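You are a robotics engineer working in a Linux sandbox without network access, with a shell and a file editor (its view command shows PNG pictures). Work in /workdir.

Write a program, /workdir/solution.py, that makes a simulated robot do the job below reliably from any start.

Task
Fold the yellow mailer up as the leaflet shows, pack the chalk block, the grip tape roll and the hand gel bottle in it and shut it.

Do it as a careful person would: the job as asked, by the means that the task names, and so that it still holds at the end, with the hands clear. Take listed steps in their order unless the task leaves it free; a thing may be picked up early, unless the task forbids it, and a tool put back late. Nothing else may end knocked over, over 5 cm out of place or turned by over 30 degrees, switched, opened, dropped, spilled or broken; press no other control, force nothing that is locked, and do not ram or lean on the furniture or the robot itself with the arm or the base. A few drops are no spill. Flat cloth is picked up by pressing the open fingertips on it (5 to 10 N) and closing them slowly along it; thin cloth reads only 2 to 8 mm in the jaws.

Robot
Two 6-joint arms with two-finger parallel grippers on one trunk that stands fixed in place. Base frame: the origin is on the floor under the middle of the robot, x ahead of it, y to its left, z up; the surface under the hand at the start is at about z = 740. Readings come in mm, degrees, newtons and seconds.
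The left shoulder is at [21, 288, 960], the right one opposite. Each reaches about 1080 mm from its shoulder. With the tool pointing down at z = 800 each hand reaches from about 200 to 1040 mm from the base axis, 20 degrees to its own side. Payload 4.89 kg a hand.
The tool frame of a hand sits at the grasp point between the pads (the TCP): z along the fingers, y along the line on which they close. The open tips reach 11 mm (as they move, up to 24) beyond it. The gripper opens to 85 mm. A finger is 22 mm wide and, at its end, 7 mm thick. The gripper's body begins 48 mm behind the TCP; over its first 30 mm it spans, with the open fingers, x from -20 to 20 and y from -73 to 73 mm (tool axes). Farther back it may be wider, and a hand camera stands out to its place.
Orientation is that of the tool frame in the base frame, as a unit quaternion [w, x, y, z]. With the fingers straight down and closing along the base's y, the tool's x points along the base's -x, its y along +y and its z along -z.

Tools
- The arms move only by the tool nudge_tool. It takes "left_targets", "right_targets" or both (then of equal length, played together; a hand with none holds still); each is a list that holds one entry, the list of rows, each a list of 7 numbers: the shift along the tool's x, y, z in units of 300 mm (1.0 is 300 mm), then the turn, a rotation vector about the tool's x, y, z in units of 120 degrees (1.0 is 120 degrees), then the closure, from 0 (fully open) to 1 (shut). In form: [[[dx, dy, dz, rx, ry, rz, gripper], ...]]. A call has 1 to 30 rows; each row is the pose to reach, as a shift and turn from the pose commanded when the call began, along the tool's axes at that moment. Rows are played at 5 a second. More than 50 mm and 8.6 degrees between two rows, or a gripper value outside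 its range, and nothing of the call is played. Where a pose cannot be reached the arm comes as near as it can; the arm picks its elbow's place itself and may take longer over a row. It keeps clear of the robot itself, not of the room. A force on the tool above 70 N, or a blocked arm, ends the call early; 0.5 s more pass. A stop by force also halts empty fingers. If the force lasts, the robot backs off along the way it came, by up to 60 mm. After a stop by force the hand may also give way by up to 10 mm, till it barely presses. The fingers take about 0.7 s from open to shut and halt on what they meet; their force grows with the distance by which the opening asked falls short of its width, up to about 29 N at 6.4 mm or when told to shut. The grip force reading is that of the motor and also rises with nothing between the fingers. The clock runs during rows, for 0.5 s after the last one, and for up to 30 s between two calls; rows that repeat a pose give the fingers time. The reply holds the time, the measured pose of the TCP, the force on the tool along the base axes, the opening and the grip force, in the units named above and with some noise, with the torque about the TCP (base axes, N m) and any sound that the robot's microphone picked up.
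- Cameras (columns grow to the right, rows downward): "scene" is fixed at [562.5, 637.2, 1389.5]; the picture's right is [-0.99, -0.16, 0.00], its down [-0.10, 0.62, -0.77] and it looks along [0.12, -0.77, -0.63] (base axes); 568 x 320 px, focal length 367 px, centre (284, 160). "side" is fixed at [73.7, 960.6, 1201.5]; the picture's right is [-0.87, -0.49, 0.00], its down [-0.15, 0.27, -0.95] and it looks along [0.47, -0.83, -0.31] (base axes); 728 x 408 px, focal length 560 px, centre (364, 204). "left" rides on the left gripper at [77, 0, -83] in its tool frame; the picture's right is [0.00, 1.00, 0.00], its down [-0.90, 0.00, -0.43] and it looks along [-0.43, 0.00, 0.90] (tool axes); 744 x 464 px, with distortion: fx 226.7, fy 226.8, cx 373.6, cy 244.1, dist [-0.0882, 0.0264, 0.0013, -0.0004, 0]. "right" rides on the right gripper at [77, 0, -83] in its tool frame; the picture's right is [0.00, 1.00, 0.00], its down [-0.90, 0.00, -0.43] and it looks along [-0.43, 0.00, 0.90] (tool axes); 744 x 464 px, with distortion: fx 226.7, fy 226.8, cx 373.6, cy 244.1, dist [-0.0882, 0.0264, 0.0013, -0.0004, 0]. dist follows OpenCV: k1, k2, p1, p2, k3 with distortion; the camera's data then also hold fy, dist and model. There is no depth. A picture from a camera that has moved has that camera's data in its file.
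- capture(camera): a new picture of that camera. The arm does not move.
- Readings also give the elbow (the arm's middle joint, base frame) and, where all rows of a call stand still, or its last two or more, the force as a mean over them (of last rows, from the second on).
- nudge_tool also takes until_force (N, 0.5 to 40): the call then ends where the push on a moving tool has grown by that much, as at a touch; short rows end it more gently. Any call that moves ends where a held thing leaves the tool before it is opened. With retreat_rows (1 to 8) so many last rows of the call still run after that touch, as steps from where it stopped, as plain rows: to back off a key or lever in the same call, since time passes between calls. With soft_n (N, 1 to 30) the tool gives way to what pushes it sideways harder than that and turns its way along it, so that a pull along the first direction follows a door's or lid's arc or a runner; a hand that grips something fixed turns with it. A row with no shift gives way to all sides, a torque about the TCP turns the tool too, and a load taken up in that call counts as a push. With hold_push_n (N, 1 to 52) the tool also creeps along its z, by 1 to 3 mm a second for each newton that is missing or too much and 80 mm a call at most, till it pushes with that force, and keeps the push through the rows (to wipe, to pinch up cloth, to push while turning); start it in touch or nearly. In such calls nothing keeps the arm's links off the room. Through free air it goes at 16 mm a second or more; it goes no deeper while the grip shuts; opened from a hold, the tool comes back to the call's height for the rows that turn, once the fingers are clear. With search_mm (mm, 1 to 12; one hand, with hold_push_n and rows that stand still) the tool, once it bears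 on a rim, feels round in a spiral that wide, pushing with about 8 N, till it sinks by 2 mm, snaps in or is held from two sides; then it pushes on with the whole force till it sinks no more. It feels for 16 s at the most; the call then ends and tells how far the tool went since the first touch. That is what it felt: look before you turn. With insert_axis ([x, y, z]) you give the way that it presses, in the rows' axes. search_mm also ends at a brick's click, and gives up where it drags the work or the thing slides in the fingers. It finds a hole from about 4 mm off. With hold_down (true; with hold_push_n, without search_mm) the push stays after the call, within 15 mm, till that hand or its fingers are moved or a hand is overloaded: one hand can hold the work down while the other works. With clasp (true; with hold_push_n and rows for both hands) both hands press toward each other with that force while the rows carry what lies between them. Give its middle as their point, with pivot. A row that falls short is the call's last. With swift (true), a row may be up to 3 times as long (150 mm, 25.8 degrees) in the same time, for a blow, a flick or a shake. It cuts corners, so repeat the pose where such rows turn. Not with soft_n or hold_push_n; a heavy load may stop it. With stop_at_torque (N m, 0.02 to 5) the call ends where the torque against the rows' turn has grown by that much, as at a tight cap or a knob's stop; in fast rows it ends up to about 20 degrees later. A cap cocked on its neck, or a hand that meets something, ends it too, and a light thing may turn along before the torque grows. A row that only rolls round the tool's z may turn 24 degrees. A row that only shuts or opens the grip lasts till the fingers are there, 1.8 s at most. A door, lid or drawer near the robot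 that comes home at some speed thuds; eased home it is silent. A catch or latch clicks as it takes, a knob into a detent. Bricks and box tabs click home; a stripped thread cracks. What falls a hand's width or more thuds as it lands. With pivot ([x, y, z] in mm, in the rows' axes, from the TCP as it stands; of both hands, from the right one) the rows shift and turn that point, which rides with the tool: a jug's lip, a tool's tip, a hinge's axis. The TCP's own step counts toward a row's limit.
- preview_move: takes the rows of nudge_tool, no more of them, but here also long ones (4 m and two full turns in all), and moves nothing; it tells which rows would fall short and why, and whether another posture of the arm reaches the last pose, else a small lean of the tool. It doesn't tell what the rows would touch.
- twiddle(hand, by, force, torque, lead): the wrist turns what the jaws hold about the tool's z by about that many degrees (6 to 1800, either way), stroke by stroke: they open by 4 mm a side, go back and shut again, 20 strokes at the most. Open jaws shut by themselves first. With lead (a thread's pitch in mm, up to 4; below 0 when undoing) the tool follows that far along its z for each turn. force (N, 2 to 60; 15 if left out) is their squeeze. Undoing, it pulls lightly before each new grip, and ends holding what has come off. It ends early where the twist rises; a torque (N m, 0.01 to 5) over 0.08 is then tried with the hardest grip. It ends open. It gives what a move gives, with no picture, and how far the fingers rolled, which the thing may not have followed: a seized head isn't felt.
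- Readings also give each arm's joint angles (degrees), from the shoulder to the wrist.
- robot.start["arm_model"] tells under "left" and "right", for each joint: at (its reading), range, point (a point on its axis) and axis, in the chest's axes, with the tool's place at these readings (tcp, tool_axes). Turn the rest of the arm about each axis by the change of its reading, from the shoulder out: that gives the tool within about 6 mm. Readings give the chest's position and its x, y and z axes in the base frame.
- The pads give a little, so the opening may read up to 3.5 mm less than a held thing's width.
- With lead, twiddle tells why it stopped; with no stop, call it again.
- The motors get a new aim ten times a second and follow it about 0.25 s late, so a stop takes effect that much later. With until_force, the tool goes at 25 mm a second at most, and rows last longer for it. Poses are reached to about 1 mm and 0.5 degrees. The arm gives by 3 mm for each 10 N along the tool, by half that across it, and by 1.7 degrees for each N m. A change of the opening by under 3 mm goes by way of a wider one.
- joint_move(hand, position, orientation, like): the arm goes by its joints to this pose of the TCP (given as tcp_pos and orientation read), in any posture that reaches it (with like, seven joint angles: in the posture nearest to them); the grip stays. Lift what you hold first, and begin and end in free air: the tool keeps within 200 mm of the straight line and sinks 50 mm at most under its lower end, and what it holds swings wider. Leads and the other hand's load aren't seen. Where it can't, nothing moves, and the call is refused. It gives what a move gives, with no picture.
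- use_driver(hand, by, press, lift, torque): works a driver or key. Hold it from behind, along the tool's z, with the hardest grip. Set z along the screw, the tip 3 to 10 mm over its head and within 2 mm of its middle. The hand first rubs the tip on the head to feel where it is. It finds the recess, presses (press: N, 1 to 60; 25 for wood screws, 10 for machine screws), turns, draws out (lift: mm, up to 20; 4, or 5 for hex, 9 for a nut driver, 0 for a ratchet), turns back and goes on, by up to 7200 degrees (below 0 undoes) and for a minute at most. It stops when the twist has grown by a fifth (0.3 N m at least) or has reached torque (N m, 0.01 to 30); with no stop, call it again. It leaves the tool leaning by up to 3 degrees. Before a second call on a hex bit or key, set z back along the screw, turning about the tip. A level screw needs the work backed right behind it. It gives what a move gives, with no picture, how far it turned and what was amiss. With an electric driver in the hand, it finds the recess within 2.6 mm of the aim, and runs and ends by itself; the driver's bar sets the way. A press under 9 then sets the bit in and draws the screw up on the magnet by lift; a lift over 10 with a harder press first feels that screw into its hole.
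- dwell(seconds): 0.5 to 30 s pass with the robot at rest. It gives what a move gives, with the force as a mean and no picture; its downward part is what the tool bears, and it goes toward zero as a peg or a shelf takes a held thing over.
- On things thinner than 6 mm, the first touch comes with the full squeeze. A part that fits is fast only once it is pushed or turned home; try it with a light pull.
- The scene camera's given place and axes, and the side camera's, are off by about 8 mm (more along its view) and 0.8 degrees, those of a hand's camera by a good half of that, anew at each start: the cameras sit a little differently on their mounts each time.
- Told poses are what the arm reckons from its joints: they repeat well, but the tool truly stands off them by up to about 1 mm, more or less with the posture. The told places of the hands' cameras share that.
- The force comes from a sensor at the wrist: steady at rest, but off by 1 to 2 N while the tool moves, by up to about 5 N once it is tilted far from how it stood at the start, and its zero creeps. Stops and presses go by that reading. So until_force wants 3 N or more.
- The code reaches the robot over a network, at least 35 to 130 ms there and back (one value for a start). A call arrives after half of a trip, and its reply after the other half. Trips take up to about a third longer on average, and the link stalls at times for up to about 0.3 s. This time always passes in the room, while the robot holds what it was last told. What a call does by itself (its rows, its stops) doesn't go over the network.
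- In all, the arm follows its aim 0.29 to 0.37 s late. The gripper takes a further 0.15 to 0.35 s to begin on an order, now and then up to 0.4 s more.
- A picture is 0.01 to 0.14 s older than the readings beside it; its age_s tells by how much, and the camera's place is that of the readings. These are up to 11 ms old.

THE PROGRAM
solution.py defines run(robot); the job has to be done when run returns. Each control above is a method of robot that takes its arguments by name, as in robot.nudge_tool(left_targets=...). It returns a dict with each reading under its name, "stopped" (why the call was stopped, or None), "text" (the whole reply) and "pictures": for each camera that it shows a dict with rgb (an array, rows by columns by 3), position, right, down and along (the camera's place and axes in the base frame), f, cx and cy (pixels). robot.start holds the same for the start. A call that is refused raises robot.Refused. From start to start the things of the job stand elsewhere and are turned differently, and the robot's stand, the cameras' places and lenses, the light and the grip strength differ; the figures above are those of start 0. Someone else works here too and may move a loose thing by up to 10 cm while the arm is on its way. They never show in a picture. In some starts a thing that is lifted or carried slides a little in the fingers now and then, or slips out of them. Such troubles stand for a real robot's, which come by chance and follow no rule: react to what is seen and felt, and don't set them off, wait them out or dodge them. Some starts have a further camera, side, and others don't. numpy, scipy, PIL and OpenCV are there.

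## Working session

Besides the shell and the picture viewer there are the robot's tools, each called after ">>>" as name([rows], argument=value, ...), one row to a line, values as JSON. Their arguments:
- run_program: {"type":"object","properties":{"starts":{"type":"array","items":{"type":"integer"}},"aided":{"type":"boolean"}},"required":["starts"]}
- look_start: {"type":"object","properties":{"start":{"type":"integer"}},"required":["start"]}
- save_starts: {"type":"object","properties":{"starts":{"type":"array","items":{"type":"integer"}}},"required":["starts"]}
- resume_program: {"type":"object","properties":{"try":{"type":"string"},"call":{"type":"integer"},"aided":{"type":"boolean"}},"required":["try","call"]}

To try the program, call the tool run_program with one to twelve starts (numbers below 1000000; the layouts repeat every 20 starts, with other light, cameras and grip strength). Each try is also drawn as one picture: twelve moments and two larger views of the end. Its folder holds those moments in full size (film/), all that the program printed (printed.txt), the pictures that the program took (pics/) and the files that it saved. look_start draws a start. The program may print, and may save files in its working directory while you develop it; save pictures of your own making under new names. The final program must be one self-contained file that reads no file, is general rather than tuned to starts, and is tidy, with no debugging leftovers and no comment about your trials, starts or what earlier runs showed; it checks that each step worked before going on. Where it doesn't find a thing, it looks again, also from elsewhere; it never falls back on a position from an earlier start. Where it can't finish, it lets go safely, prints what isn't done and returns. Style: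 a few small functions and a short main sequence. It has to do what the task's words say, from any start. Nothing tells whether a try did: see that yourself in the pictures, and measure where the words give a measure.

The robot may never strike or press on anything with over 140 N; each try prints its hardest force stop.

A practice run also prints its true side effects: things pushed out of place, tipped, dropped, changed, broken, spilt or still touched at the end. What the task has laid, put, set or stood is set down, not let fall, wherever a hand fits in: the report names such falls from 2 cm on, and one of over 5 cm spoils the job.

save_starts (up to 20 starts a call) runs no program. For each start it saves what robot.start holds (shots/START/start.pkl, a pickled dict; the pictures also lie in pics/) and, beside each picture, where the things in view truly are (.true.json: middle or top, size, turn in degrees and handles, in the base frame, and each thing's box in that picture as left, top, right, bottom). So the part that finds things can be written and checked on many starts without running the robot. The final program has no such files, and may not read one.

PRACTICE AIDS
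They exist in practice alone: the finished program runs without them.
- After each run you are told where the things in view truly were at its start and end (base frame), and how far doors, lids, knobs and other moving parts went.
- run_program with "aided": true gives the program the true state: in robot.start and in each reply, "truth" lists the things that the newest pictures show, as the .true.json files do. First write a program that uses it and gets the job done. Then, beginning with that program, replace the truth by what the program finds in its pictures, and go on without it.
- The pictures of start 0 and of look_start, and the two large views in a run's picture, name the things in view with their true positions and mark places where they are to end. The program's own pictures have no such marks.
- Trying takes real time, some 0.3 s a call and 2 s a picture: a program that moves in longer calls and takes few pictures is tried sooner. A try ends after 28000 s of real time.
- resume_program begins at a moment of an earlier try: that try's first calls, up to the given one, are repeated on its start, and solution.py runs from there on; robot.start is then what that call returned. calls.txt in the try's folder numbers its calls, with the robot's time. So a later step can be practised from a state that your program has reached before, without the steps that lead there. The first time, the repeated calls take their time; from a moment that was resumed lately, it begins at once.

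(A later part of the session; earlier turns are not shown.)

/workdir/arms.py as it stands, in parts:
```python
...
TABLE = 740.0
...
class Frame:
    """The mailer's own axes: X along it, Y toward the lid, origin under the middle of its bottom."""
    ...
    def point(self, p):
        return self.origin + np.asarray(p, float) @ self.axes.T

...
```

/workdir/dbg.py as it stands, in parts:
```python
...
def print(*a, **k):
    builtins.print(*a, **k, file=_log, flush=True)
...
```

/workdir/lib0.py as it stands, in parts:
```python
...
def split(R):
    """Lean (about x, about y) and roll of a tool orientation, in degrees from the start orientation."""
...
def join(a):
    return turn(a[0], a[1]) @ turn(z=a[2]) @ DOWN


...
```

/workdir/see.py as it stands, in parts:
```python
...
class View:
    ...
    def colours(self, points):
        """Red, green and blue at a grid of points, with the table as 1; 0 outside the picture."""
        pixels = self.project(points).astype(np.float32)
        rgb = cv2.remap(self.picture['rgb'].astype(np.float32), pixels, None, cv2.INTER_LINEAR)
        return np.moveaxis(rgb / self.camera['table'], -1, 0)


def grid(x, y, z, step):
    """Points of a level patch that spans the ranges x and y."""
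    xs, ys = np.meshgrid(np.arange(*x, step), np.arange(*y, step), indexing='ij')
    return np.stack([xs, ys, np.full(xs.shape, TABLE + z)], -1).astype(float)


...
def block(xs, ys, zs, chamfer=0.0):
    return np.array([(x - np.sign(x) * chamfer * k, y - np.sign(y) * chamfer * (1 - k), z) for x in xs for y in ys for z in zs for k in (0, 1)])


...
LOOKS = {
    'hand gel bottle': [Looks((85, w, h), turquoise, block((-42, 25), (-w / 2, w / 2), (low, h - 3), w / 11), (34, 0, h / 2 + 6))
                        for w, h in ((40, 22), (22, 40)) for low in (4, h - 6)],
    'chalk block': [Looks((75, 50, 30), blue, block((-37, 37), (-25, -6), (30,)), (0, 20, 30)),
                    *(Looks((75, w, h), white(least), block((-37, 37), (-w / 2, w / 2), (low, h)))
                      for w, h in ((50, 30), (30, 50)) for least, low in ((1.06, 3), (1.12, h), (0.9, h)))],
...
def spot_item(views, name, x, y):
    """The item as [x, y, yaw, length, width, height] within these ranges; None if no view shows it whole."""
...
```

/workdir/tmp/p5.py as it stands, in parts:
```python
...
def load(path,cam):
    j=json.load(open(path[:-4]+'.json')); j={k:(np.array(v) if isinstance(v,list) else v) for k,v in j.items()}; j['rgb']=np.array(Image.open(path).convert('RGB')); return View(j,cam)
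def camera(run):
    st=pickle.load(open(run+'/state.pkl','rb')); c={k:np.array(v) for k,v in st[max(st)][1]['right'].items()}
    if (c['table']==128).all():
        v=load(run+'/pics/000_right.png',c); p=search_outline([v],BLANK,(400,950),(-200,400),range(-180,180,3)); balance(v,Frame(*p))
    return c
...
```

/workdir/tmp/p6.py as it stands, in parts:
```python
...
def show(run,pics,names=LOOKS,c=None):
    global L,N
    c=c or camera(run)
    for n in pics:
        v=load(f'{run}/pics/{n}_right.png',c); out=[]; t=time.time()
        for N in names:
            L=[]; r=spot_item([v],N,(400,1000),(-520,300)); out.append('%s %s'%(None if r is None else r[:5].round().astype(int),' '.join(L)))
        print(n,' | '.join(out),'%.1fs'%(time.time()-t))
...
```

```bash
cd /workdir; ls runs/053_start64/pics | tail -12; ls runs/053_start64/film; ls runs/053_start78/pics | head -80 | tr '\n' ' '; cat see.py
```

```text
307_right.json
307_right.png
308_left.json
308_left.png
309_right.json
309_right.png
310_left.json
310_left.png
311_right.json
311_right.png
312_scene.json
312_scene.png
00_0s.png
01_31s.png
02_60s.png
03_97s.png
04_123s.png
05_169s.png
06_216s.png
07_273s.png
08_341s.png
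09_428s.png
10_531s.png
11_599s.png
000_left.json 000_left.png 000_right.json 000_right.png 000_scene.json 000_scene.png 000_side.json 000_side.png 001_left.json 001_left.png 002_right.json 002_right.png 004_left.json 004_left.png 005_right.json 005_right.png 008_left.json 008_left.png 009_right.json 009_right.png 011_left.json 011_left.png 012_right.json 012_right.png 015_right.json 015_right.png 017_right.json 017_right.png 020_right.json 020_right.png 021_left.json 021_left.png 022_right.json 022_right.png 024_left.json 024_left.png 025_right.json 025_right.png 032_left.json 032_left.png 033_right.json 033_right.png 072_left.json 072_left.png 073_right.json 073_right.png 077_left.json 077_left.png 078_right.json 078_right.png 089_left.json 089_left.png 090_right.json 090_right.png 100_right.json 100_right.png 104_left.json 104_left.png 105_right.json 105_right.png 110_left.json 110_left.png 111_right.json 111_right.png 121_left.json 121_left.png 124_left.json 124_left.png 125_right.json 125_right.png 131_left.json 131_left.png 132_right.json 132_right.png 139_left.json 139_left.png 140_right.json 140_right.png 160_left.json 160_left.png 

# ---------------------------------------------------------------- seeing
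class View:
    """A hand camera's picture. `camera` holds the error of its mount and the colour that it gives to the table."""

    def __init__(self, picture, camera):
        self.picture, self.camera = picture, camera
        self.axes = np.array([picture['right'], picture['down'], picture['along']])

    def project(self, points, mount=None):
        mount = self.camera['mount'] if mount is None else mount
        p = self.picture
        local = ((points - p['position']) @ self.axes.T - mount[:3]) @ turn(*mount[3:])
        depth = np.maximum(local[..., 2], 5.0)
        x, y = local[..., 0] / depth, local[..., 1] / depth
        k1, k2, p1, p2, k3 = p.get('dist', [0] * 5)
        r2 = np.minimum(x * x + y * y, 9.0)
        gain = 1 + k1 * r2 + k2 * r2 ** 2 + k3 * r2 ** 3
        return np.stack([(x * gain + 2 * p1 * x * y + p2 * (r2 + 2 * x * x)) * p['f'] + p['cx'] - 0.5,
                         (y * gain + p1 * (r2 + 2 * y * y) + 2 * p2 * x * y) * p.get('fy', p['f']) + p['cy'] - 0.5], -1)

    def colours(self, points):
        """Red, green and blue at a grid of points, with the table as 1; 0 outside the picture."""
        pixels = self.project(points).astype(np.float32)
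        rgb = cv2.remap(self.picture['rgb'].astype(np.float32), pixels, None, cv2.INTER_LINEAR)
        return np.moveaxis(rgb / self.camera['table'], -1, 0)


def grid(x, y, z, step):
    """Points of a level patch that spans the ranges x and y."""
    xs, ys = np.meshgrid(np.arange(*x, step), np.arange(*y, step), indexing='ij')
    return np.stack([xs, ys, np.full(xs.shape, TABLE + z)], -1).astype(float)


def yellow(r, g, b):
    return (b < 0.62 * np.minimum(r, g)) & (r > 0.8 * g) & (r < 1.6 * g) & (g > 0.15)


def outline(corners, z):
    """Points along a line that runs anticlockwise round the mailer's right half, and along its mirror image, with their normals."""
    points, normals = [], []
    for a, b in zip(np.array(corners[:-1], float), np.array(corners[1:], float)):
        length = np.linalg.norm(b - a)
        if length > 9:
            n = int(length / 4)
            points += [[*p, z] for p in np.linspace(a, b, n + 2)[1:-1]]
            normals += [[(b - a)[1] / length, (a - b)[0] / length, 0]] * n
    return np.array([np.vstack([v, np.array(v) * [-1, 1, 1]]) for v in (points, normals)])


PANEL = [(160, -56), (212.7, -53), (212.7, -42), (214.8, -39), (214.8, -23), (212.7, -19), (212.7, 19), (214.8, 23), (214.8, 39),
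         (212.7, 42), (212.7, 53), (160, 56)]
BLANK = outline([(13, -113.8), (94, -113.8), (95, -111.7), (124, -109.8), (149.4, -96.2), (149.4, -65), (153, -60), *PANEL, (153, 60),
                 (149.3, 65), (149.3, 96), (124, 109.7), (119, 114), (113, 120), (108.3, 126.7), (119, 140.5), (132.6, 165), (132.6, 205.5),
                 (86.5, 221.8), (82.2, 229), (82.2, 258), (76.4, 271.6), (72, 274), (64, 277), (0, 277)], 2.8)
PANELS = outline([(112, -60), (153, -60), *PANEL, (153, 60), (112, 60)], 2.8)
FOOT = outline([(0, -60.4), (96, -60.4), (99.7, -58), (99.7, 60)], 0.5)


def search_outline(views, shape, x, y, yaws, step=4):
    """The place [x, y, yaw] within the ranges at which the shape has yellow on its inner side only."""
    reach = int(np.linalg.norm(shape[0], axis=1).max() / step) + 5
    patch = grid((x[0] - reach * step, x[1] + reach * step), (y[0] - reach * step, y[1] + reach * step), shape[0, 0, 2], step)
    seen = 0
    for view in views:
        r, g, b = view.colours(patch)
        seen = seen + np.where(yellow(r, g, b), 1.0, -1.0 * (g > 0.3)).astype(np.float32)
    best = []
    for yaw in yaws:
        pattern = np.zeros((2 * reach + 1, 2 * reach + 1), np.float32)
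        for distance in (-12, -6, 6, 12):
            cells = np.rint((shape[0] + distance * shape[1]) @ turn(z=yaw).T / step).astype(int) + reach
            np.add.at(pattern, (cells[:, 0], cells[:, 1]), -np.sign(distance))
        score = cv2.matchTemplate(seen, pattern, cv2.TM_CCORR)
        i, j = np.unravel_index(score.argmax(), score.shape)
        best.append((score[i, j], *patch[i + reach, j + reach, :2], yaw))
    return np.array(max(best)[1:])


def search_near(views, shape, place):
    x, y, yaw = place
    return search_outline(views, shape, (x - 120, x + 120), (y - 120, y + 120), np.arange(yaw - 45, yaw + 46, 3))


def edges(view, shape, box, reach):
    """The points of the shape near which the yellow ends, with the pixels where it does and the way across the edge there."""
    points, normals = box.point(shape[0]), shape[1] @ box.axes.T
    offsets = np.arange(-reach - 3, reach + 3.1, 0.5)
    r, g, b = view.colours(points[:, None] + offsets[:, None] * normals[:, None])
    fall = np.maximum(-np.gradient((r + g) / 2 - b, axis=1), 0)
    is_yellow = yellow(r, g, b)
    ends = is_yellow[:, :-12] & ~is_yellow[:, 12:] & (g[:, 12:] > 0.02)
    peak = (fall[:, 6:-6] * ends).argmax(1) + 6
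    weight = fall ** 2 * (np.abs(np.arange(len(offsets)) - peak[:, None]) <= 5)
    found = points + ((weight @ offsets) / (weight.sum(1) + 1e-9))[:, None] * normals
    pixels = view.project(found)
    way = view.project(found + np.cross([0, 0, 1], normals)) - pixels
    across = way[:, ::-1] * [1, -1] / np.maximum(np.linalg.norm(way, axis=1), 1e-9)[:, None]
    good = ends.any(1)
    return shape[0][good], pixels[good], across[good]


def fit_outline(views, shape, place, cameras=()):
    """Refines the mailer's place, and the mounts of the given cameras; also tells which of the shape's points agree."""
    def errors(values):
        box = Frame(*values[:3])
        mounts = {id(camera): values[3 + 6 * k:9 + 6 * k] for k, camera in enumerate(cameras)}
        return np.concatenate([((view.project(box.point(points), mounts.get(id(view.camera))) - pixels) * across).sum(1)
                               for view, (points, pixels, across) in zip(views, found)])

    values = np.concatenate([place, *(camera['mount'] for camera in cameras)])
    firmness = np.r_[0.02, 0.02, 0.05, np.tile([0.1] * 3 + [0.4] * 3, len(cameras))]
    prior = np.r_[place, np.zeros(6 * len(cameras))]
    for reach in (14, 8, 4, 3):
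        found = [edges(view, shape, Frame(*values[:3]), reach) for view in views]
        values = least_squares(lambda v: np.r_[errors(v), firmness * (v - prior)], values, loss='cauchy', f_scale=reach / 6).x
        for k, camera in enumerate(cameras):
            camera['mount'] = values[3 + 6 * k:9 + 6 * k]
    return values[:3], np.vstack([points for points, _, _ in found])[np.abs(errors(values)) < 1.0]


def balance(view, box):
    """Takes the colour of the table round the flat blank as the camera's unit."""
    around = view.colours(box.point(BLANK[0] + 25 * BLANK[1])[None])[:, 0].T
    around = around[(around[:, 1] > 0.6 * np.percentile(around[:, 1], 80)) & ~yellow(*around.T)]
    view.camera['table'] = view.camera['table'] * np.median(around, axis=0)


def table_edges(views, place):
    """Where the table ends toward the robot (x) and on the left (y)."""
    def border(patch):
        """The first row of the patch that is table."""
        rise = 0
        for view in views:
            r, g, b = view.colours(patch)
            bare = ~yellow(r, g, b) & (r > 0.03)
            rise = rise + (np.clip(r[4:] - r[:-4], 0, 0.5) * bare[4:] * bare[:-4]).sum(1)
        return patch[rise.argmax() + 2, 0]

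    x, y = place[:2]
    front = border(grid((x - 380, x - 40), (y - 400, y + 150), 0, 1))[0] - 1.5
    return front, border(grid((front + 10, front + 250), (y + 100, y + 450), 0, 1).swapaxes(0, 1)[::-1])[1]


def block(xs, ys, zs, chamfer=0.0):
    return np.array([(x - np.sign(x) * chamfer * k, y - np.sign(y) * chamfer * (1 - k), z) for x in xs for y in ys for z in zs for k in (0, 1)])


def turquoise(r, g, b):
    return (r < 0.62 * g) & (b > 1.05 * g) & (b < 1.6 * g)


def blue(r, g, b):
    return (r < 0.9 * g) & (b > 1.5 * g)


def green(r, g, b):
    return (r < 0.76 * g) & (b > 0.62 * g) & (b < 1.05 * g)


def white(least):
    return lambda r, g, b: (b > least * r) & (b < 1.45 * r) & (g > 0.45)


# The ways in which an item may show, the usual one first: its length, width and height as it lies, a test for a colour, the
# corners of the part that has this colour (in the box the card tints its sides), and a white spot that tells its ends apart.
Looks = collections.namedtuple('Looks', 'size colour solid spot', defaults=[None])
RIM = [(25.5 * cosd(a), 25.5 * sind(a)) for a in range(0, 360, 15)]
LOOKS = {
    'hand gel bottle': [Looks((85, w, h), turquoise, block((-42, 25), (-w / 2, w / 2), (low, h - 3), w / 11), (34, 0, h / 2 + 6))
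                        for w, h in ((40, 22), (22, 40)) for low in (4, h - 6)],
    'chalk block': [Looks((75, 50, 30), blue, block((-37, 37), (-25, -6), (30,)), (0, 20, 30)),
                    *(Looks((75, w, h), white(least), block((-37, 37), (-w / 2, w / 2), (low, h)))
                      for w, h in ((50, 30), (30, 50)) for least, low in ((1.06, 3), (1.12, h), (0.9, h)))],
    'grip tape roll': [*(Looks((51, 51, 25), green, np.array([(x, y, z) for x, y in RIM for z in (low, 25)])) for low in (1, 24)),
                       Looks((51, 25, 51), green, np.array([(x, y, z + 25.5) for x, z in RIM for y in (-12, 12)]))]}
WAYS = np.array([(cosd(a), sind(a)) for a in range(0, 360, 10)]).T


def fit_item(view, looks, blob):
    """Lays the item's coloured part, as the camera would see it, over the points of a blob: (misfit, item)."""
    eye = view.picture['position'] + view.camera['mount'][:3] @ view.axes
    extent = (blob[:, :2] @ WAYS).max(0)

    def errors(v):
        rays = Frame(*v[:3]).point(looks.solid) - eye
        return ((eye + rays * (blob[0, 2] - eye[2]) / rays[:, 2:])[:, :2] @ WAYS).max(0) + v[3] - extent

    def whiteness(fit):
        return view.colours(Frame(*fit.x[:3]).point(grid((-3, 4), (-3, 4), -TABLE, 2) + looks.spot))[2].mean()

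    long = np.linalg.eigh(np.cov(blob[:, :2].T))[1][:, 1]
    yaws = np.degrees(np.arctan2(long[1], long[0])) + np.array([0, 180] if looks.spot else [0, 60, 120])
    fits = [least_squares(errors, [*blob[:, :2].mean(0), yaw, 0], diff_step=1e-4) for yaw in yaws]
    fit = max(fits, key=whiteness if looks.spot else lambda f: -f.cost)
    misfit = np.sqrt(np.mean(fit.fun ** 2)) + abs(fit.x[3]) / 2
    slant = np.linalg.norm(fit.x[:2] - eye[:2]) / (eye[2] - TABLE)
    return (misfit + 2 * slant if misfit < 3 else np.inf), np.r_[fit.x[:3], looks.size]


def spot_item(views, name, x, y):
    """The item as [x, y, yaw, length, width, height] within these ranges; None if no view shows it whole."""
    fits = [(np.inf, None)]
    for view in views:
        for looks in LOOKS[name]:
            patch = grid(x, y, looks.size[2], 1.0)
            r, g, b = view.colours(patch)
            mask = cv2.morphologyEx((looks.colour(r, g, b) & (g > 0.22)).astype(np.uint8), cv2.MORPH_OPEN, np.ones((3, 3)))
            count, labels, stats, _ = cv2.connectedComponentsWithStats(cv2.morphologyEx(mask, cv2.MORPH_CLOSE, np.ones((5, 5))))
            found = [fit_item(view, looks, patch[labels == k]) for k in range(1, count) if 700 < stats[k, 4] < 6000]
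            fits += [(misfit + 1.5 * (looks.size != LOOKS[name][0].size), item) for misfit, item in found]
    return min(fits, key=lambda fit: fit[0])[1]
```

```bash
cd /workdir; cat tmp/p5.py tmp/p6.py tmp/p8.py; sed -n '/^def find_item/,/^$/p' place.py
```

```text
import json,glob,pickle,sys
src=''.join(open(f).read() for f in ('arms.py','see.py')); exec(src)
from PIL import Image
def load(path,cam):
    j=json.load(open(path[:-4]+'.json')); j={k:(np.array(v) if isinstance(v,list) else v) for k,v in j.items()}; j['rgb']=np.array(Image.open(path).convert('RGB')); return View(j,cam)
def camera(run):
    st=pickle.load(open(run+'/state.pkl','rb')); c={k:np.array(v) for k,v in st[max(st)][1]['right'].items()}
    if (c['table']==128).all():
        v=load(run+'/pics/000_right.png',c); p=search_outline([v],BLANK,(400,950),(-200,400),range(-180,180,3)); balance(v,Frame(*p))
    return c
if __name__=='__main__':
    tiles=[]
    for run,xy in (('runs/043_start4',(648,-217)),('runs/043_start10',(685,-62))):
        c=camera(run); print(c['table'])
        for n,h in (('000',30),('008',50),('011' if '10' in run[-2:] else '010',50),('013',50),('024',30),('026',30),('029',30)):
            v=load(f'{run}/pics/{n}_right.png',c); r,g,b=v.colours(grid((xy[0]-90,xy[0]+90),(xy[1]-90,xy[1]+90),h,1))
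            print(n,[x[85:95,85:95].mean().round(2) for x in (r,g,b)], [np.percentile(x,[30,60]).round(2) for x in (b,b/r)])
            tiles.append(np.vstack([np.clip(np.dstack([r,g,b])*120,0,255), np.repeat(np.clip((b/r-0.8)*400,0,255)[...,None],3,2)]))
    Image.fromarray(np.vstack([np.hstack(tiles[:7]),np.hstack(tiles[7:])]).astype(np.uint8)).save('tmp/sheet.png')
exec(open('tmp/p5.py').read().split("if __name__")[0]); np.set_printoptions(suppress=True,precision=1,linewidth=200)
import time
fi=fit_item
def fit_item(view,looks,blob):
    r=fi(view,looks,blob)
    if r[0]<99: L.append('%d:%.1f'%([id(x) for x in LOOKS[N]].index(id(looks)),r[0]))
    return r
def show(run,pics,names=LOOKS,c=None):
    global L,N
    c=c or camera(run)
    for n in pics:
        v=load(f'{run}/pics/{n}_right.png',c); out=[]; t=time.time()
        for N in names:
            L=[]; r=spot_item([v],N,(400,1000),(-520,300)); out.append('%s %s'%(None if r is None else r[:5].round().astype(int),' '.join(L)))
        print(n,' | '.join(out),'%.1fs'%(time.time()-t))
if __name__=='__main__':
    show('runs/043_start4',['000','008','010','013','024','026','029'])
    show('runs/043_start10',['000','008','011','013','024','026','029'])
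    show('runs/042_start5',['210','214','216','218','220','222','224','226'])
    for s in (49,51,55): show(f'runs/044_start{s}',[p[-13:-10] for p in sorted(glob.glob(f'runs/044_start{s}/pics/*right.png'))][-16:-5])
exec(open('tmp/p5.py').read().split("if __name__")[0]); np.set_printoptions(suppress=True,precision=1,linewidth=200)
import re,os
from multiprocessing import Pool
fi=fit_item
def fit_item(view,looks,blob):
    r=fi(view,looks,blob)
    if r[0]<99:
        eye=view.picture['position']; L.append('%d:%.1f'%([id(x) for x in LOOKS[N]].index(id(looks)),r[0]-2*np.linalg.norm(r[1][:2]-eye[:2])/(eye[2]-TABLE)))
    return r
def job(run):
    global L,N
    st=pickle.load(open(run+'/state.pkl','rb')); k=st[max(st)][2]
    if 'box' not in k: return ''
    c=camera(run); x,y,_=k['box']; last=None; out=''
    for p in sorted(glob.glob(run+'/pics/*_right.png')):
        j=json.load(open(p[:-4]+'.json')); e=j['position']
        if abs(e[2]-933)<4 and abs(e[0]-x+74)<15 and abs(e[1]-y)<15 and int(p[-13:-10])>190: last=p
    if not last: return ''
    v=load(last,c)
    for N in LOOKS:
        L=[]; r=spot_item([v],N,(x-100,x+100),(y-130,y+130)); out+=' | %s %s'%(None if r is None else int(r[5]),' '.join(L))
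    return last[5:-10]+out+'\n'
with Pool(4) as P: print(''.join(P.map(job,[r for r in sorted(glob.glob('runs/0*')) if r[5:8] in ('037','040','042','044','050','052') and os.path.exists(r+'/state.pkl')])))
def find_item(arms, name, edges, views=()):
    """Looks for an item in these views and then from more places over the table."""
    x, y = (edges[0] - 70, edges[0] + 520), (edges[1] - 760, edges[1])
    item = spot_item(views, name, x, y)
    for ahead, aside, roll in ((250, 520, 0), (330, 600, 40), (150, 450, -30), (330, 400, 0), (200, 380, 30)):
        if item is None:
            arms.move({'right': [lifted(arms.pose['right'], 240), upright('right', edges[0] + ahead, edges[1] - aside, 240, roll)]}, still=2)
            views[:] = arms.look('right')
            item = spot_item(views, name, x, y)
    if item is None:
        raise Failed(f'the {name} was not found')
    return item
```

```bash
cd /workdir; ls runs/053_start78/pics/*right.png | tail -32 | head -12 | tr '\n' ' '; ls runs/053_start64/pics/*right.png | tail -12| tr '\n' ' '; cat > tmp/p9.py <<'E'
exec(open('tmp/p6.py').read().split("if __name__=='__main__':\n    show")[0])
r='runs/053_start78'; ps=[p[-13:-10] for p in sorted(glob.glob(r+'/pics/*right.png'))]
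show(r,ps[-28:-19])
r='runs/053_start64'; ps=[p[-13:-10] for p in sorted(glob.glob(r+'/pics/*right.png'))]
show(r,ps[-11:-5])
E
python3 tmp/p9.py
```

```text
runs/053_start78/pics/197_right.png runs/053_start78/pics/199_right.png runs/053_start78/pics/206_right.png runs/053_start78/pics/215_right.png runs/053_start78/pics/218_right.png runs/053_start78/pics/224_right.png runs/053_start78/pics/234_right.png runs/053_start78/pics/236_right.png runs/053_start78/pics/242_right.png runs/053_start78/pics/249_right.png runs/053_start78/pics/251_right.png runs/053_start78/pics/254_right.png runs/053_start64/pics/230_right.png runs/053_start64/pics/232_right.png runs/053_start64/pics/234_right.png runs/053_start64/pics/241_right.png runs/053_start64/pics/247_right.png runs/053_start64/pics/249_right.png runs/053_start64/pics/252_right.png runs/053_start64/pics/260_right.png runs/053_start64/pics/276_right.png runs/053_start64/pics/307_right.png runs/053_start64/pics/309_right.png runs/053_start64/pics/311_right.png 218 None  | [ 528 -309  123   75   50] 0:2.4 | [ 635 -221  -52   51   51] 0:2.8 0.5s
224 None  | None  | None  0.5s
234 [575 100   2  85  40] 0:2.6 1:2.0 | [575  53 179  75  50] 0:1.6 6:3.5 | None  0.5s
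236 None  | None  | [ 632 -219  -39   51   51] 0:1.8 1:3.0 2:3.5 0.5s
242 None  | [571  57 178  75  50] 0:6.8 6:6.1 | None  0.6s
249 [574 100   1  85  40] 0:2.6 1:1.8 | [573  52 179  75  50] 0:1.7 6:3.4 | [562  -8 142  51  51] 0:3.5 1:1.3 2:3.3 0.5s
251 [573  99 360  85  40] 0:2.7 1:2.3 3:3.8 | [574  82 359  75  50] 0:1.6 | [561  -9 165  51  51] 1:2.1 0.4s
254 [573  99   1  85  40] 0:2.6 1:2.3 3:3.9 | [574  83 359  75  50] 0:1.6 | [562  -9 179  51  51] 1:1.9 0.4s
257 [573 100 361  85  40] 0:2.6 1:2.3 3:3.7 | [574  83 359  75  50] 0:1.5 | [562  -9 -37  51  51] 1:1.8 0.4s
232 [577  99 362  85  40] 0:2.5 1:2.2 | [ 579   50 -180   75   50] 0:1.6 | None  0.5s
234 None  | None  | [811 -23 -36  51  51] 0:1.9 1:2.4 2:3.4 0.5s
241 None  | None  | None  0.4s
247 [576  99   2  85  40] 0:2.5 1:1.8 | [577  81   0  75  50] 0:1.7 6:3.7 | [569 -12 143  51  51] 0:3.8 1:1.5 2:3.4 0.5s
249 [576  97 362  85  40] 0:2.8 1:2.4 | [ 578   49 -179   75   50] 0:1.7 | [569 -12 -55  51  51] 1:3.3 0.5s
252 [576 106   8  85  40] 1:5.6 3:5.4 | [ 578   53 -178   75   50] 0:3.8 6:4.2 | None  0.6s
```

```bash
cd /workdir; ./sheet 'runs/053_start78/pics/2[45][19]_right.png' 2 700; ls runs/053_start64/pics | tail -22 | tr '\n' ' '
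```

```text
252_right.json 252_right.png 260_right.json 260_right.png 269_left.json 269_left.png 276_right.json 276_right.png 306_left.json 306_left.png 307_right.json 307_right.png 308_left.json 308_left.png 309_right.json 309_right.png 310_left.json 310_left.png 311_right.json 311_right.png 312_scene.json 312_scene.png 
```

View /workdir/tmp/sheet.png

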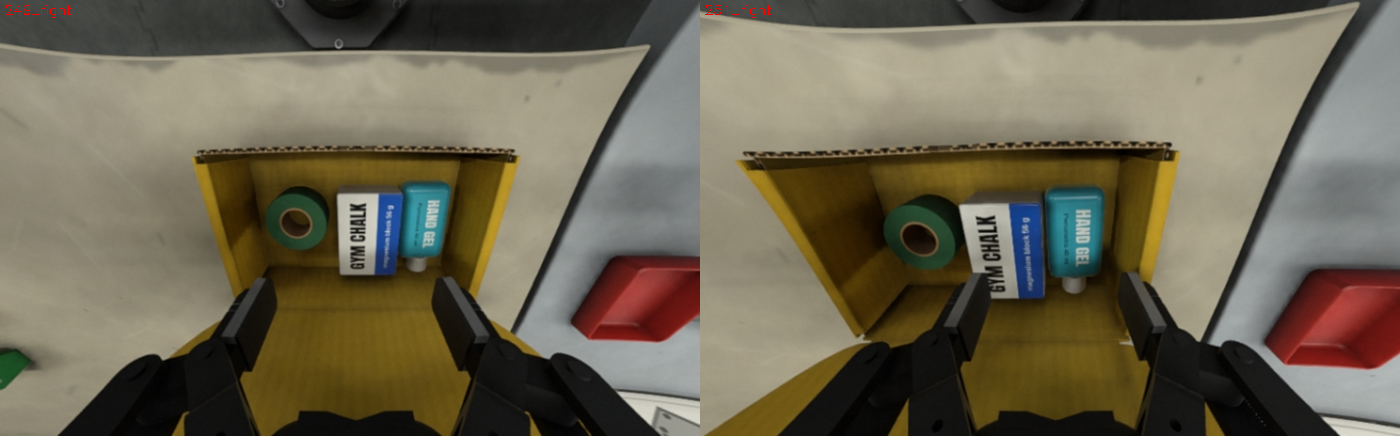

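```bash
cd /workdir; cp see.py tmp/see_old.py
python3 - <<'E'
s=open('see.py').read()
s=s.replace("""        return view.colours(Frame(*fit.x[:3]).point(grid((-3, 4), (-3, 4), -TABLE, 2) + looks.spot))[2].mean()
""","""        r, _, b = view.colours(Frame(*fit.x[:3]).point(grid(*looks.spot, 2) - [0, 0, TABLE]))
        return np.percentile(b * (r > 0.62 * b), 70)
""")
s=s.replace("(34, 0, h / 2 + 6))","((31, 38), (-3, 4), h / 2 + 6))").replace("(0, 20, 30)),","((-30, 31), (10, 23), 30)),")
open('see.py','w').write(s)
E
cat > tmp/p10.py <<'E'
exec(open('tmp/p5.py').read().split("if __name__")[0]); np.set_printoptions(suppress=True,precision=1,linewidth=200)
import os
from multiprocessing import Pool
old={}; exec(open('arms.py').read()+open('tmp/see_old.py').read(),old)
def job(run):
    c=camera(run); out=''; n=0
    ps=sorted(glob.glob(run+'/pics/*_right.png'))
    for p in ps[:4]+[p for p in ps if int(p[-13:-10])>175][:22]:
        v=load(p,c)
        for N in ('hand gel bottle','chalk block'):
            a=spot_item([v],N,(400,1000),(-520,300)); b=old['spot_item']([v],N,(400,1000),(-520,300)); n+=a is not None
            if (a is None)!=(b is None) or (a is not None and np.linalg.norm(a[:2]-b[:2])>3): out+='%s %s new %s old %s\n'%(p,N,a,b)
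    return run+' %d\n'%n+out
with Pool(os.cpu_count()) as P: print(''.join(P.map(job,[r for r in sorted(glob.glob('runs/0*')) if r[5:8] in ('044','053') and os.path.exists(r+'/state.pkl')])))
E
nproc; time python3 tmp/p10.py
```

```text
2
runs/044_start10 21
runs/044_start33 7
runs/044_start47 14
runs/044_start47/pics/246_right.png chalk block new [635.1 175.  359.7  75.   50.   30. ] old [635.  144.  179.7  75.   50.   30. ]
runs/044_start49 27
runs/044_start49/pics/208_right.png chalk block new [ 599.1 -214.5  134.4   75.    50.    30. ] old [ 621.2 -192.8  314.4   75.    50.    30. ]
runs/044_start49/pics/265_right.png hand gel bottle new [ 615.7   85.1 -181.8   85.    22.    40. ] old [632.7  84.6  -1.8  85.   22.   40. ]
runs/044_start49/pics/288_right.png hand gel bottle new [ 611.    82.7 -181.4   85.    22.    40. ] old [628.   82.3  -1.4  85.   22.   40. ]
runs/044_start51 25
runs/044_start51/pics/245_right.png hand gel bottle new [563.8  81.9 176.2  85.   22.   40. ] old [580.7  80.8 356.2  85.   22.   40. ]
runs/044_start51/pics/268_right.png hand gel bottle new [559.1  79.3 175.   85.   22.   40. ] old [576.1  77.8 355.   85.   22.   40. ]
runs/044_start55 16
runs/044_start56 7
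runs/044_start59 23
runs/053_start60 25
runs/053_start60/pics/267_right.png hand gel bottle new [ 558.8   62.6 -179.3   85.    22.    40. ] old [575.8  62.8   0.7  85.   22.   40. ]
runs/053_start60/pics/290_right.png hand gel bottle new [ 554.9   59.9 -182.2   85.    22.    40. ] old [571.9  59.2  -2.2  85.   22.   40. ]
runs/053_start61 21
runs/053_start61/pics/224_right.png chalk block new [ 922.1 -265.1  345.4   75.    50.    30. ] old [ 914.2 -295.1  165.4   75.    50.    30. ]
runs/053_start62 21
runs/053_start63 23
runs/053_start63/pics/270_right.png hand gel bottle new [ 566.8  182.2 -179.8   85.    22.    40. ] old [583.8 182.3   0.2  85.   22.   40. ]
runs/053_start63/pics/293_right.png hand gel bottle new [ 561.8  178.3 -181.4   85.    22.    40. ] old [578.8 177.9  -1.4  85.   22.   40. ]
runs/053_start64 23
runs/053_start64/pics/247_right.png chalk block new [ 577.7   50.1 -179.5   75.    50.    30. ] old [577.4  81.1   0.5  75.   50.   30. ]
runs/053_start65 20
runs/053_start65/pics/258_right.png chalk block new [628.1 202.7 359.5  75.   50.   30. ] old [627.8 171.7 179.5  75.   50.   30. ]
runs/053_start66 25
runs/053_start68 22
runs/053_start68/pics/250_right.png hand gel bottle new [ 559.7  224.1 -179.5   85.    22.    40. ] old [576.7 224.2   0.5  85.   22.   40. ]
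runs/053_start68/pics/274_right.png hand gel bottle new [ 555.   225.8 -183.1   85.    22.    40. ] old [572.  224.9  -3.1  85.   22.   40. ]
runs/053_start72 17
runs/053_start74 20
runs/053_start77 23
runs/053_start77/pics/248_right.png hand gel bottle new [ 667.5   62.7 -181.6   85.    22.    40. ] old [684.5  62.2  -1.6  85.   22.   40. ]
runs/053_start77/pics/271_right.png hand gel bottle new [ 662.9   58.3 -179.8   85.    22.    40. ] old [679.9  58.4   0.2  85.   22.   40. ]
runs/053_start78 40
runs/053_start78/pics/251_right.png chalk block new [573.6  51.5 179.4  75.   50.   30. ] old [573.9  82.5 359.4  75.   50.   30. ]
runs/053_start78/pics/254_right.png chalk block new [573.6  51.6 179.3  75.   50.   30. ] old [574.   82.6 359.3  75.   50.   30. ]
runs/053_start78/pics/257_right.png chalk block new [573.4  51.6 179.3  75.   50.   30. ] old [573.8  82.6 359.3  75.   50.   30. ]
runs/053_start78/pics/261_right.png chalk block new [573.7  51.5 179.5  75.   50.   30. ] old [574.   82.5 359.5  75.   50.   30. ]
runs/053_start78/pics/264_right.png chalk block new [573.8  51.5 179.4  75.   50.   30. ] old [574.1  82.5 359.4  75.   50.   30. ]
runs/053_start78/pics/267_right.png chalk block new [573.6  51.8 179.   75.   50.   30. ] old [574.1  82.8 359.   75.   50.   30. ]
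runs/053_start78/pics/270_right.png chalk block new [573.3  51.7 179.2  75.   50.   30. ] old [573.8  82.7 359.2  75.   50.   30. ]
runs/053_start78/pics/273_right.png chalk block new [573.7  51.6 179.4  75.   50.   30. ] old [574.   82.6 359.4  75.   50.   30. ]
runs/053_start78/pics/277_right.png chalk block new [573.9  52.  179.2  75.   50.   30. ] old [574.3  83.  359.2  75.   50.   30. ]
runs/053_start78/pics/280_right.png chalk block new [573.4  51.9 178.8  75.   50.   30. ] old [574.   82.9 358.8  75.   50.   30. ]
runs/053_start78/pics/283_right.png chalk block new [573.5  51.7 179.2  75.   50.   30. ] old [574.   82.7 359.2  75.   50.   30. ]
runs/053_start78/pics/286_right.png chalk block new [573.8  51.6 179.3  75.   50.   30. ] old [574.2  82.6 359.3  75.   50.   30. ]

real	2m59.082s
user	4m51.307s
sys	0m46.445s
```

```bash
cd /workdir; ./sheet 'runs/053_start64/pics/30[6-9]*.png' 2 700; cat arms.py
```

```text
import collections
import contextlib
import re

import cv2
import numpy as np
from scipy.optimize import least_squares
from scipy.spatial.transform import Rotation

HANDS = ('left', 'right')
SIDE = {'left': -1, 'right': 1}
OTHER = {'left': 'right', 'right': 'left'}
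TABLE = 740.0
DOWN = np.diag([-1.0, 1.0, -1.0])


class Failed(Exception):
    """A step did not work and cannot be put right."""


def sind(a):
    return np.sin(np.radians(a))


def cosd(a):
    return np.cos(np.radians(a))


def unit(v):
    return np.asarray(v, float) / max(np.linalg.norm(v), 1e-9)


def turn(x=0.0, y=0.0, z=0.0):
    return Rotation.from_rotvec(np.radians([x, y, z])).as_matrix()


def wrap(angle, period=360.0):
    return (angle + period / 2) % period - period / 2


# ---------------------------------------------------------------- arms
# A hand pose is [x, y, z, lean about x, lean about y, roll, gap]: the point between the ends of the
# fingers, the turn from "fingers down, camera toward the robot", and the opening, in the base frame.

def axes(pose):
    return turn(pose[3], pose[4]) @ turn(z=pose[5]) @ DOWN


def finger_length(gap):
    """How far the finger ends stand beyond the TCP."""
    return np.sqrt(57.5 ** 2 - (gap / 2 - 5.5) ** 2) - 33.4


def tcp(pose):
    return pose[:3] - finger_length(pose[6]) * axes(pose)[:, 2]


def resting(pose):
    """The pose raised so that the lowest corner of the fingers has its height."""
    slope = np.abs(axes(pose)[2])
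    return shifted(pose, z=11 * slope[0] + (pose[6] / 2 + 7) * slope[1])


def shifted(pose, x=0.0, y=0.0, z=0.0):
    return pose + [x, y, z, 0, 0, 0, 0]


def lifted(pose, height):
    """The pose at least that high over the table."""
    return shifted(pose, z=max(0.0, TABLE + height - pose[2]))


def opened(pose, gap):
    return np.r_[pose[:6], gap]


def steps(start, waypoints, mm):
    """Rows through the waypoints, short enough for nudge_tool."""
    rows = []
    for goal in waypoints:
        change = goal - start
        n = int(np.ceil(max(np.linalg.norm(change[:3]) / mm, np.linalg.norm(change[3:6]) / 7.5, 1)))
        rows += [start + change * k / n for k in range(1, n + 1)]
        start = goal
    return rows


class Arms:
    """Plays paths of hand poses and keeps track of the poses last commanded."""

    def __init__(self, robot):
        self.robot, self.reply, self.heard = robot, robot.start, ''
        self.pose = {hand: self.measured(hand) for hand in HANDS}
        self.camera = {hand: dict(mount=np.zeros(6), table=np.full(3, 128.0)) for hand in HANDS}

    def look(self, *hands):
        return [View(self.robot.capture(camera=hand)['pictures'][hand], self.camera[hand]) for hand in hands]

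    def measured(self, hand):
        w, x, y, z = self.reply[hand + '_orientation']
        frame = Rotation.from_quat([x, y, z, w]).as_matrix()
        up = -frame[:, 2]
        lean = unit(np.cross([0, 0, 1], up)) * np.degrees(np.arccos(np.clip(up[2], -1, 1)))
        flat = turn(*lean).T @ frame @ DOWN
        gap = np.clip(self.reply[hand + '_grip_width'], 0, 85)
        end = np.array(self.reply[hand + '_tcp_pos']) - finger_length(gap) * up
        return np.r_[end, lean[:2], np.degrees(np.arctan2(flat[1, 0], flat[0, 0])), gap]

    def force(self, hand):
        return np.array(self.reply.get(hand + '_mean force', self.reply[hand + '_wrist_force']))

    def play(self, paths, **options):
        """Plays up to 30 rows for one or both hands; tells whether all of them were reached."""
        targets = {}
        for hand, rows in paths.items():
            origin, frame = tcp(self.pose[hand]), axes(self.pose[hand])
            targets[hand + '_targets'] = [[
                np.r_[frame.T @ (tcp(p) - origin) / 300,
                      np.degrees(Rotation.from_matrix(frame.T @ axes(p)).as_rotvec()) / 120,
                      np.clip(1 - p[6] / 85, 0, 1)].tolist() for p in rows]]
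            self.pose[hand] = rows[-1]
        self.reply = self.robot.nudge_tool(**targets, **options)
        self.heard += ''.join(re.findall(r'heard: .*', self.reply['text']))
        halted = HANDS if 'the measured one' in self.reply['text'] else paths if self.reply['stopped'] else ()
        astray = [hand for hand in HANDS if hand in halted or hand + ' hand out of reach' in self.reply['text']]
        for hand in astray:
            self.pose[hand] = opened(self.measured(hand), self.pose[hand][6])
        return not astray

    def move(self, paths, mm=40, still=0):
        """Takes the hands through their waypoints at `mm` a row, then rests for `still` rows."""
        rows = {hand: steps(self.pose[hand], list(path) + [path[-1]] * still, mm) for hand, path in paths.items()}
        while any(rows.values()):
            done = min(30, max(map(len, rows.values())))
            if not self.play({hand: (r + r[-1:] * done)[:done] for hand, r in rows.items() if r}):
                reason = self.reply['stopped'] or 'a pose is out of reach'
                if 'left the tool' not in reason:
                    raise Failed(reason)
                done = int(re.search(r'row (\d+)', reason).group(1)) - 1
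                rows = {hand: r and r[:done] + steps(self.pose[hand], r[done:] or r[-1:], mm) for hand, r in rows.items()}
            rows = {hand: r[done:] for hand, r in rows.items()}

    def touch(self, hand, path, force):
        """Follows the path slowly till the hand meets something; tells whether it did."""
        return not self.play({hand: steps(self.pose[hand], path, 5)[:30]}, until_force=force)

    def wait(self, seconds):
        self.reply = self.robot.dwell(seconds=seconds)


class Frame:
    """The mailer's own axes: X along it, Y toward the lid, origin under the middle of its bottom."""

    def __init__(self, x, y, yaw):
        self.place, self.origin, self.yaw, self.axes = np.array([x, y, yaw]), np.array([x, y, TABLE]), yaw, turn(z=yaw)

    def point(self, p):
        return self.origin + np.asarray(p, float) @ self.axes.T

    def local(self, p):
        return (np.asarray(p, float) - self.origin) @ self.axes

    def pose(self, hand, x, y, z, out=0.0, back=0.0, roll=0.0, gap=0.0):
        """A hand pose; x, the lean `out` and the roll count toward the hand's own side."""
        s = SIDE[hand]
        lean = self.axes @ [-back, s * out, 0]
        return np.r_[self.point([s * x, y, z]), lean[:2], wrap(self.yaw + 90) + s * roll, gap]
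```

View /workdir/tmp/sheet.png

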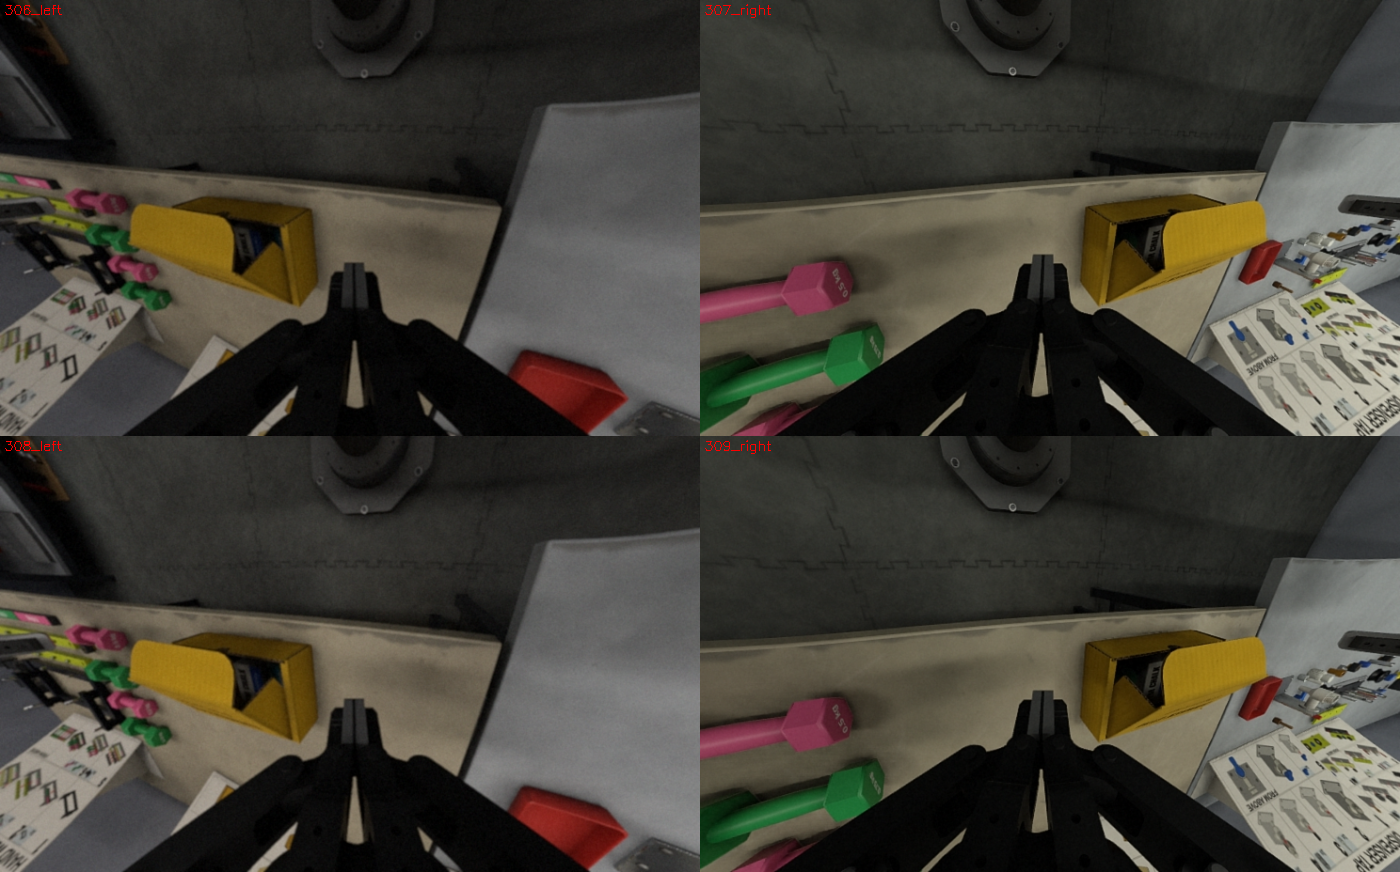

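```bash
cd /workdir; mkdir -p tmp/c; rm -f tmp/c/*; cp runs/044_start47/pics/246_right.png tmp/c/a.png; cp runs/044_start49/pics/208_right.png tmp/c/b.png; cp runs/053_start61/pics/224_right.png tmp/c/c.png; cp runs/053_start65/pics/258_right.png tmp/c/d.png; cp runs/053_start60/pics/267_right.png tmp/c/e.png;  cp runs/044_start49/pics/265_right.png tmp/c/f.png; ./sheet 'tmp/c/*.png' 3 520; grep -h "chalk" runs/044_start49/log.txt runs/053_start61/log.txt | cut -c1-150
```

```text
 [ 554.   86.  -90.]] {'hand gel bottle': np.float64(57.0), 'chalk block': np.float64(37.0), 'grip tape roll': np.float64(124.0)}
item chalk block [ 600.9 -214.7  134.9] [ 601.  -214.3  134.4] ([600.0, -215.0, 755.0], 135.0)
lies chalk block [-9.8  8.3  0. ] [627.3  51.7 179.5] ([626.0, 50.0, 758.0], 180.0)
lies chalk block [-12.1   8.    0. ] [627.   51.  179.7] ([626.0, 50.0, 758.0], 180.0)
 [605. 135. -90.]] {'hand gel bottle': np.float64(76.0), 'chalk block': np.float64(157.0), 'grip tape roll': np.float64(28.0)}
 [605. 135. -90.]] {'hand gel bottle': np.float64(154.0), 'chalk block': np.float64(235.0), 'grip tape roll': np.float64(53.0)}
item chalk block [ 921.7 -263.7  346.8   75.    50.    30. ] ([922.0, -264.0, 755.0], -13.0)
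lies chalk block [-8.5  7.3  0. ] [684.5 129.3 359.7  75.   50.   30. ] ([684.0, 129.0, 758.0], -1.0)
lies chalk block [-11.6   7.7   0. ] [685.1 128.5   0.8  75.   50.   30. ] ([684.0, 129.0, 758.0], 0.0)
```

View /workdir/tmp/sheet.png

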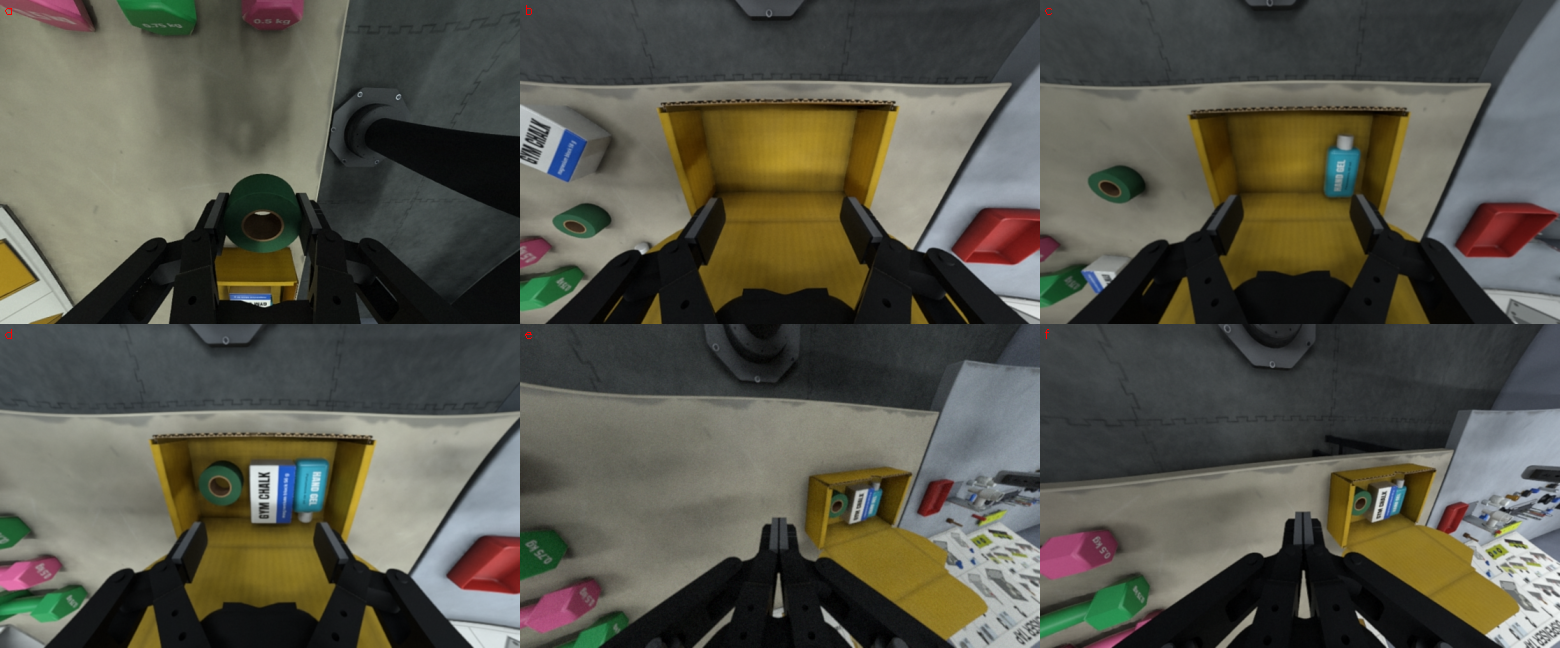

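```bash
cd /workdir; cat > tmp/p11.py <<'E'
exec(open('tmp/p5.py').read().split("if __name__")[0]); np.set_printoptions(suppress=True,precision=2,linewidth=200)
import os,re
from multiprocessing import Pool
def job(run):
    c=camera(run); out=[]
    log=open(run+'/log.txt').read()
    T=np.array([[float(v) for v in m] for m in re.findall(r'chalk block.*\(\[([-\d.]+), ([-\d.]+), [\d.]+\], ([-\d.]+)\)',log)])
    if not len(T): return out
    ps=sorted(glob.glob(run+'/pics/*_right.png'))
    LOOKS['chalk block'][1:]=[]
    for p in ps[:4]+[p for p in ps if int(p[-13:-10])>175][:22]:
        v=load(p,c)
        a=spot_item([v],'chalk block',(400,1000),(-520,300))
        if a is None: continue
        b=np.r_[Frame(*a[:3]).point([0,-31,0])[:2],a[2]+180]
        d=[np.linalg.norm(T[:,:2]-h[:2],axis=1).min() for h in (a,b)]
        if min(d)>9 or max(d)<15: continue
        hs=(a[:3],b) if d[0]<d[1] else (b,a[:3])
        out.append((p,[v.colours(Frame(*h).point(grid((-33,34),(-3,24),30,2)-[0,0,TABLE])) for h in hs]))
    return out
with Pool(2) as P: R=sum(P.map(job,[r for r in sorted(glob.glob('runs/0*')) if r[5:8] in ('037','040','042','044','053') and os.path.exists(r+'/state.pkl')]),[])
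pickle.dump(R,open('tmp/chalk.pkl','wb')); print(len(R))
E
time python3 tmp/p11.py
cat > tmp/p12.py <<'E'
import pickle,numpy as np
R=pickle.load(open('tmp/chalk.pkl','rb'))
F={'p70*neutral':lambda r,g,b:np.percentile(b,70)*((b>0.85*r)&(b<1.45*r)).mean(),
'p80*neutral':lambda r,g,b:np.percentile(b,80)*((b>0.8*r)&(b<1.6*r)).mean(),
'p70 min':lambda r,g,b:np.percentile(np.minimum(b,1.3*r),70),
'p70 min1.4':lambda r,g,b:np.percentile(np.minimum(b,1.4*r),70),
'p60 min':lambda r,g,b:np.percentile(np.minimum(b,1.3*r),60),
'p70 masked':lambda r,g,b:np.percentile(b*(b<1.45*r),70),
'p60 masked':lambda r,g,b:np.percentile(b*(b<1.45*r),60),
}
for k,f in F.items():
    m=sorted((round(f(*c[0])-f(*c[1]),2),p[5:-10]) for p,c in R); print(k,m[:7])
E
python3 tmp/p12.py | sed 's/np.float[0-9]*//g'
```

```text
281
p70*neutral [((-0.24), '040_start12/pics/000'), ((-0.18), '037_start12/pics/000'), ((-0.16), '037_start12/pics/002'), ((-0.14), '040_start12/pics/002'), ((0.02), '053_start68/pics/005'), ((0.04), '044_start51/pics/199'), ((0.07), '037_start8/pics/005')]
p80*neutral [((0.01), '053_start68/pics/005'), ((0.05), '037_start8/pics/005'), ((0.07), '044_start51/pics/199'), ((0.33), '044_start49/pics/195'), ((0.33), '044_start51/pics/211'), ((0.35), '044_start49/pics/208'), ((0.38), '044_start49/pics/228')]
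p70 min [((-0.24), '040_start12/pics/000'), ((-0.18), '037_start12/pics/000'), ((-0.16), '037_start12/pics/002'), ((-0.14), '040_start12/pics/002'), ((0.29), '044_start51/pics/211'), ((0.32), '044_start49/pics/195'), ((0.32), '053_start68/pics/216')]
p70 min1.4 [((-0.24), '040_start12/pics/000'), ((-0.18), '037_start12/pics/000'), ((-0.16), '037_start12/pics/002'), ((-0.14), '040_start12/pics/002'), ((0.29), '044_start51/pics/211'), ((0.32), '044_start49/pics/195'), ((0.32), '053_start68/pics/216')]
p60 min [((-0.84), '040_start12/pics/000'), ((-0.82), '037_start12/pics/000'), ((-0.75), '037_start12/pics/002'), ((-0.74), '040_start12/pics/002'), ((0.25), '044_start51/pics/211'), ((0.25), '053_start65/pics/225'), ((0.25), '053_start68/pics/005')]
p70 masked [((-0.24), '040_start12/pics/000'), ((-0.18), '037_start12/pics/000'), ((-0.16), '037_start12/pics/002'), ((-0.14), '040_start12/pics/002'), ((0.29), '044_start51/pics/211'), ((0.32), '044_start49/pics/195'), ((0.32), '053_start68/pics/216')]
p60 masked [((-0.84), '040_start12/pics/000'), ((-0.82), '037_start12/pics/000'), ((-0.75), '037_start12/pics/002'), ((-0.74), '040_start12/pics/002'), ((0.25), '044_start51/pics/211'), ((0.25), '053_start65/pics/225'), ((0.25), '053_start68/pics/005')]
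real	0m13.184s
user	0m19.609s
sys	0m4.854s
```

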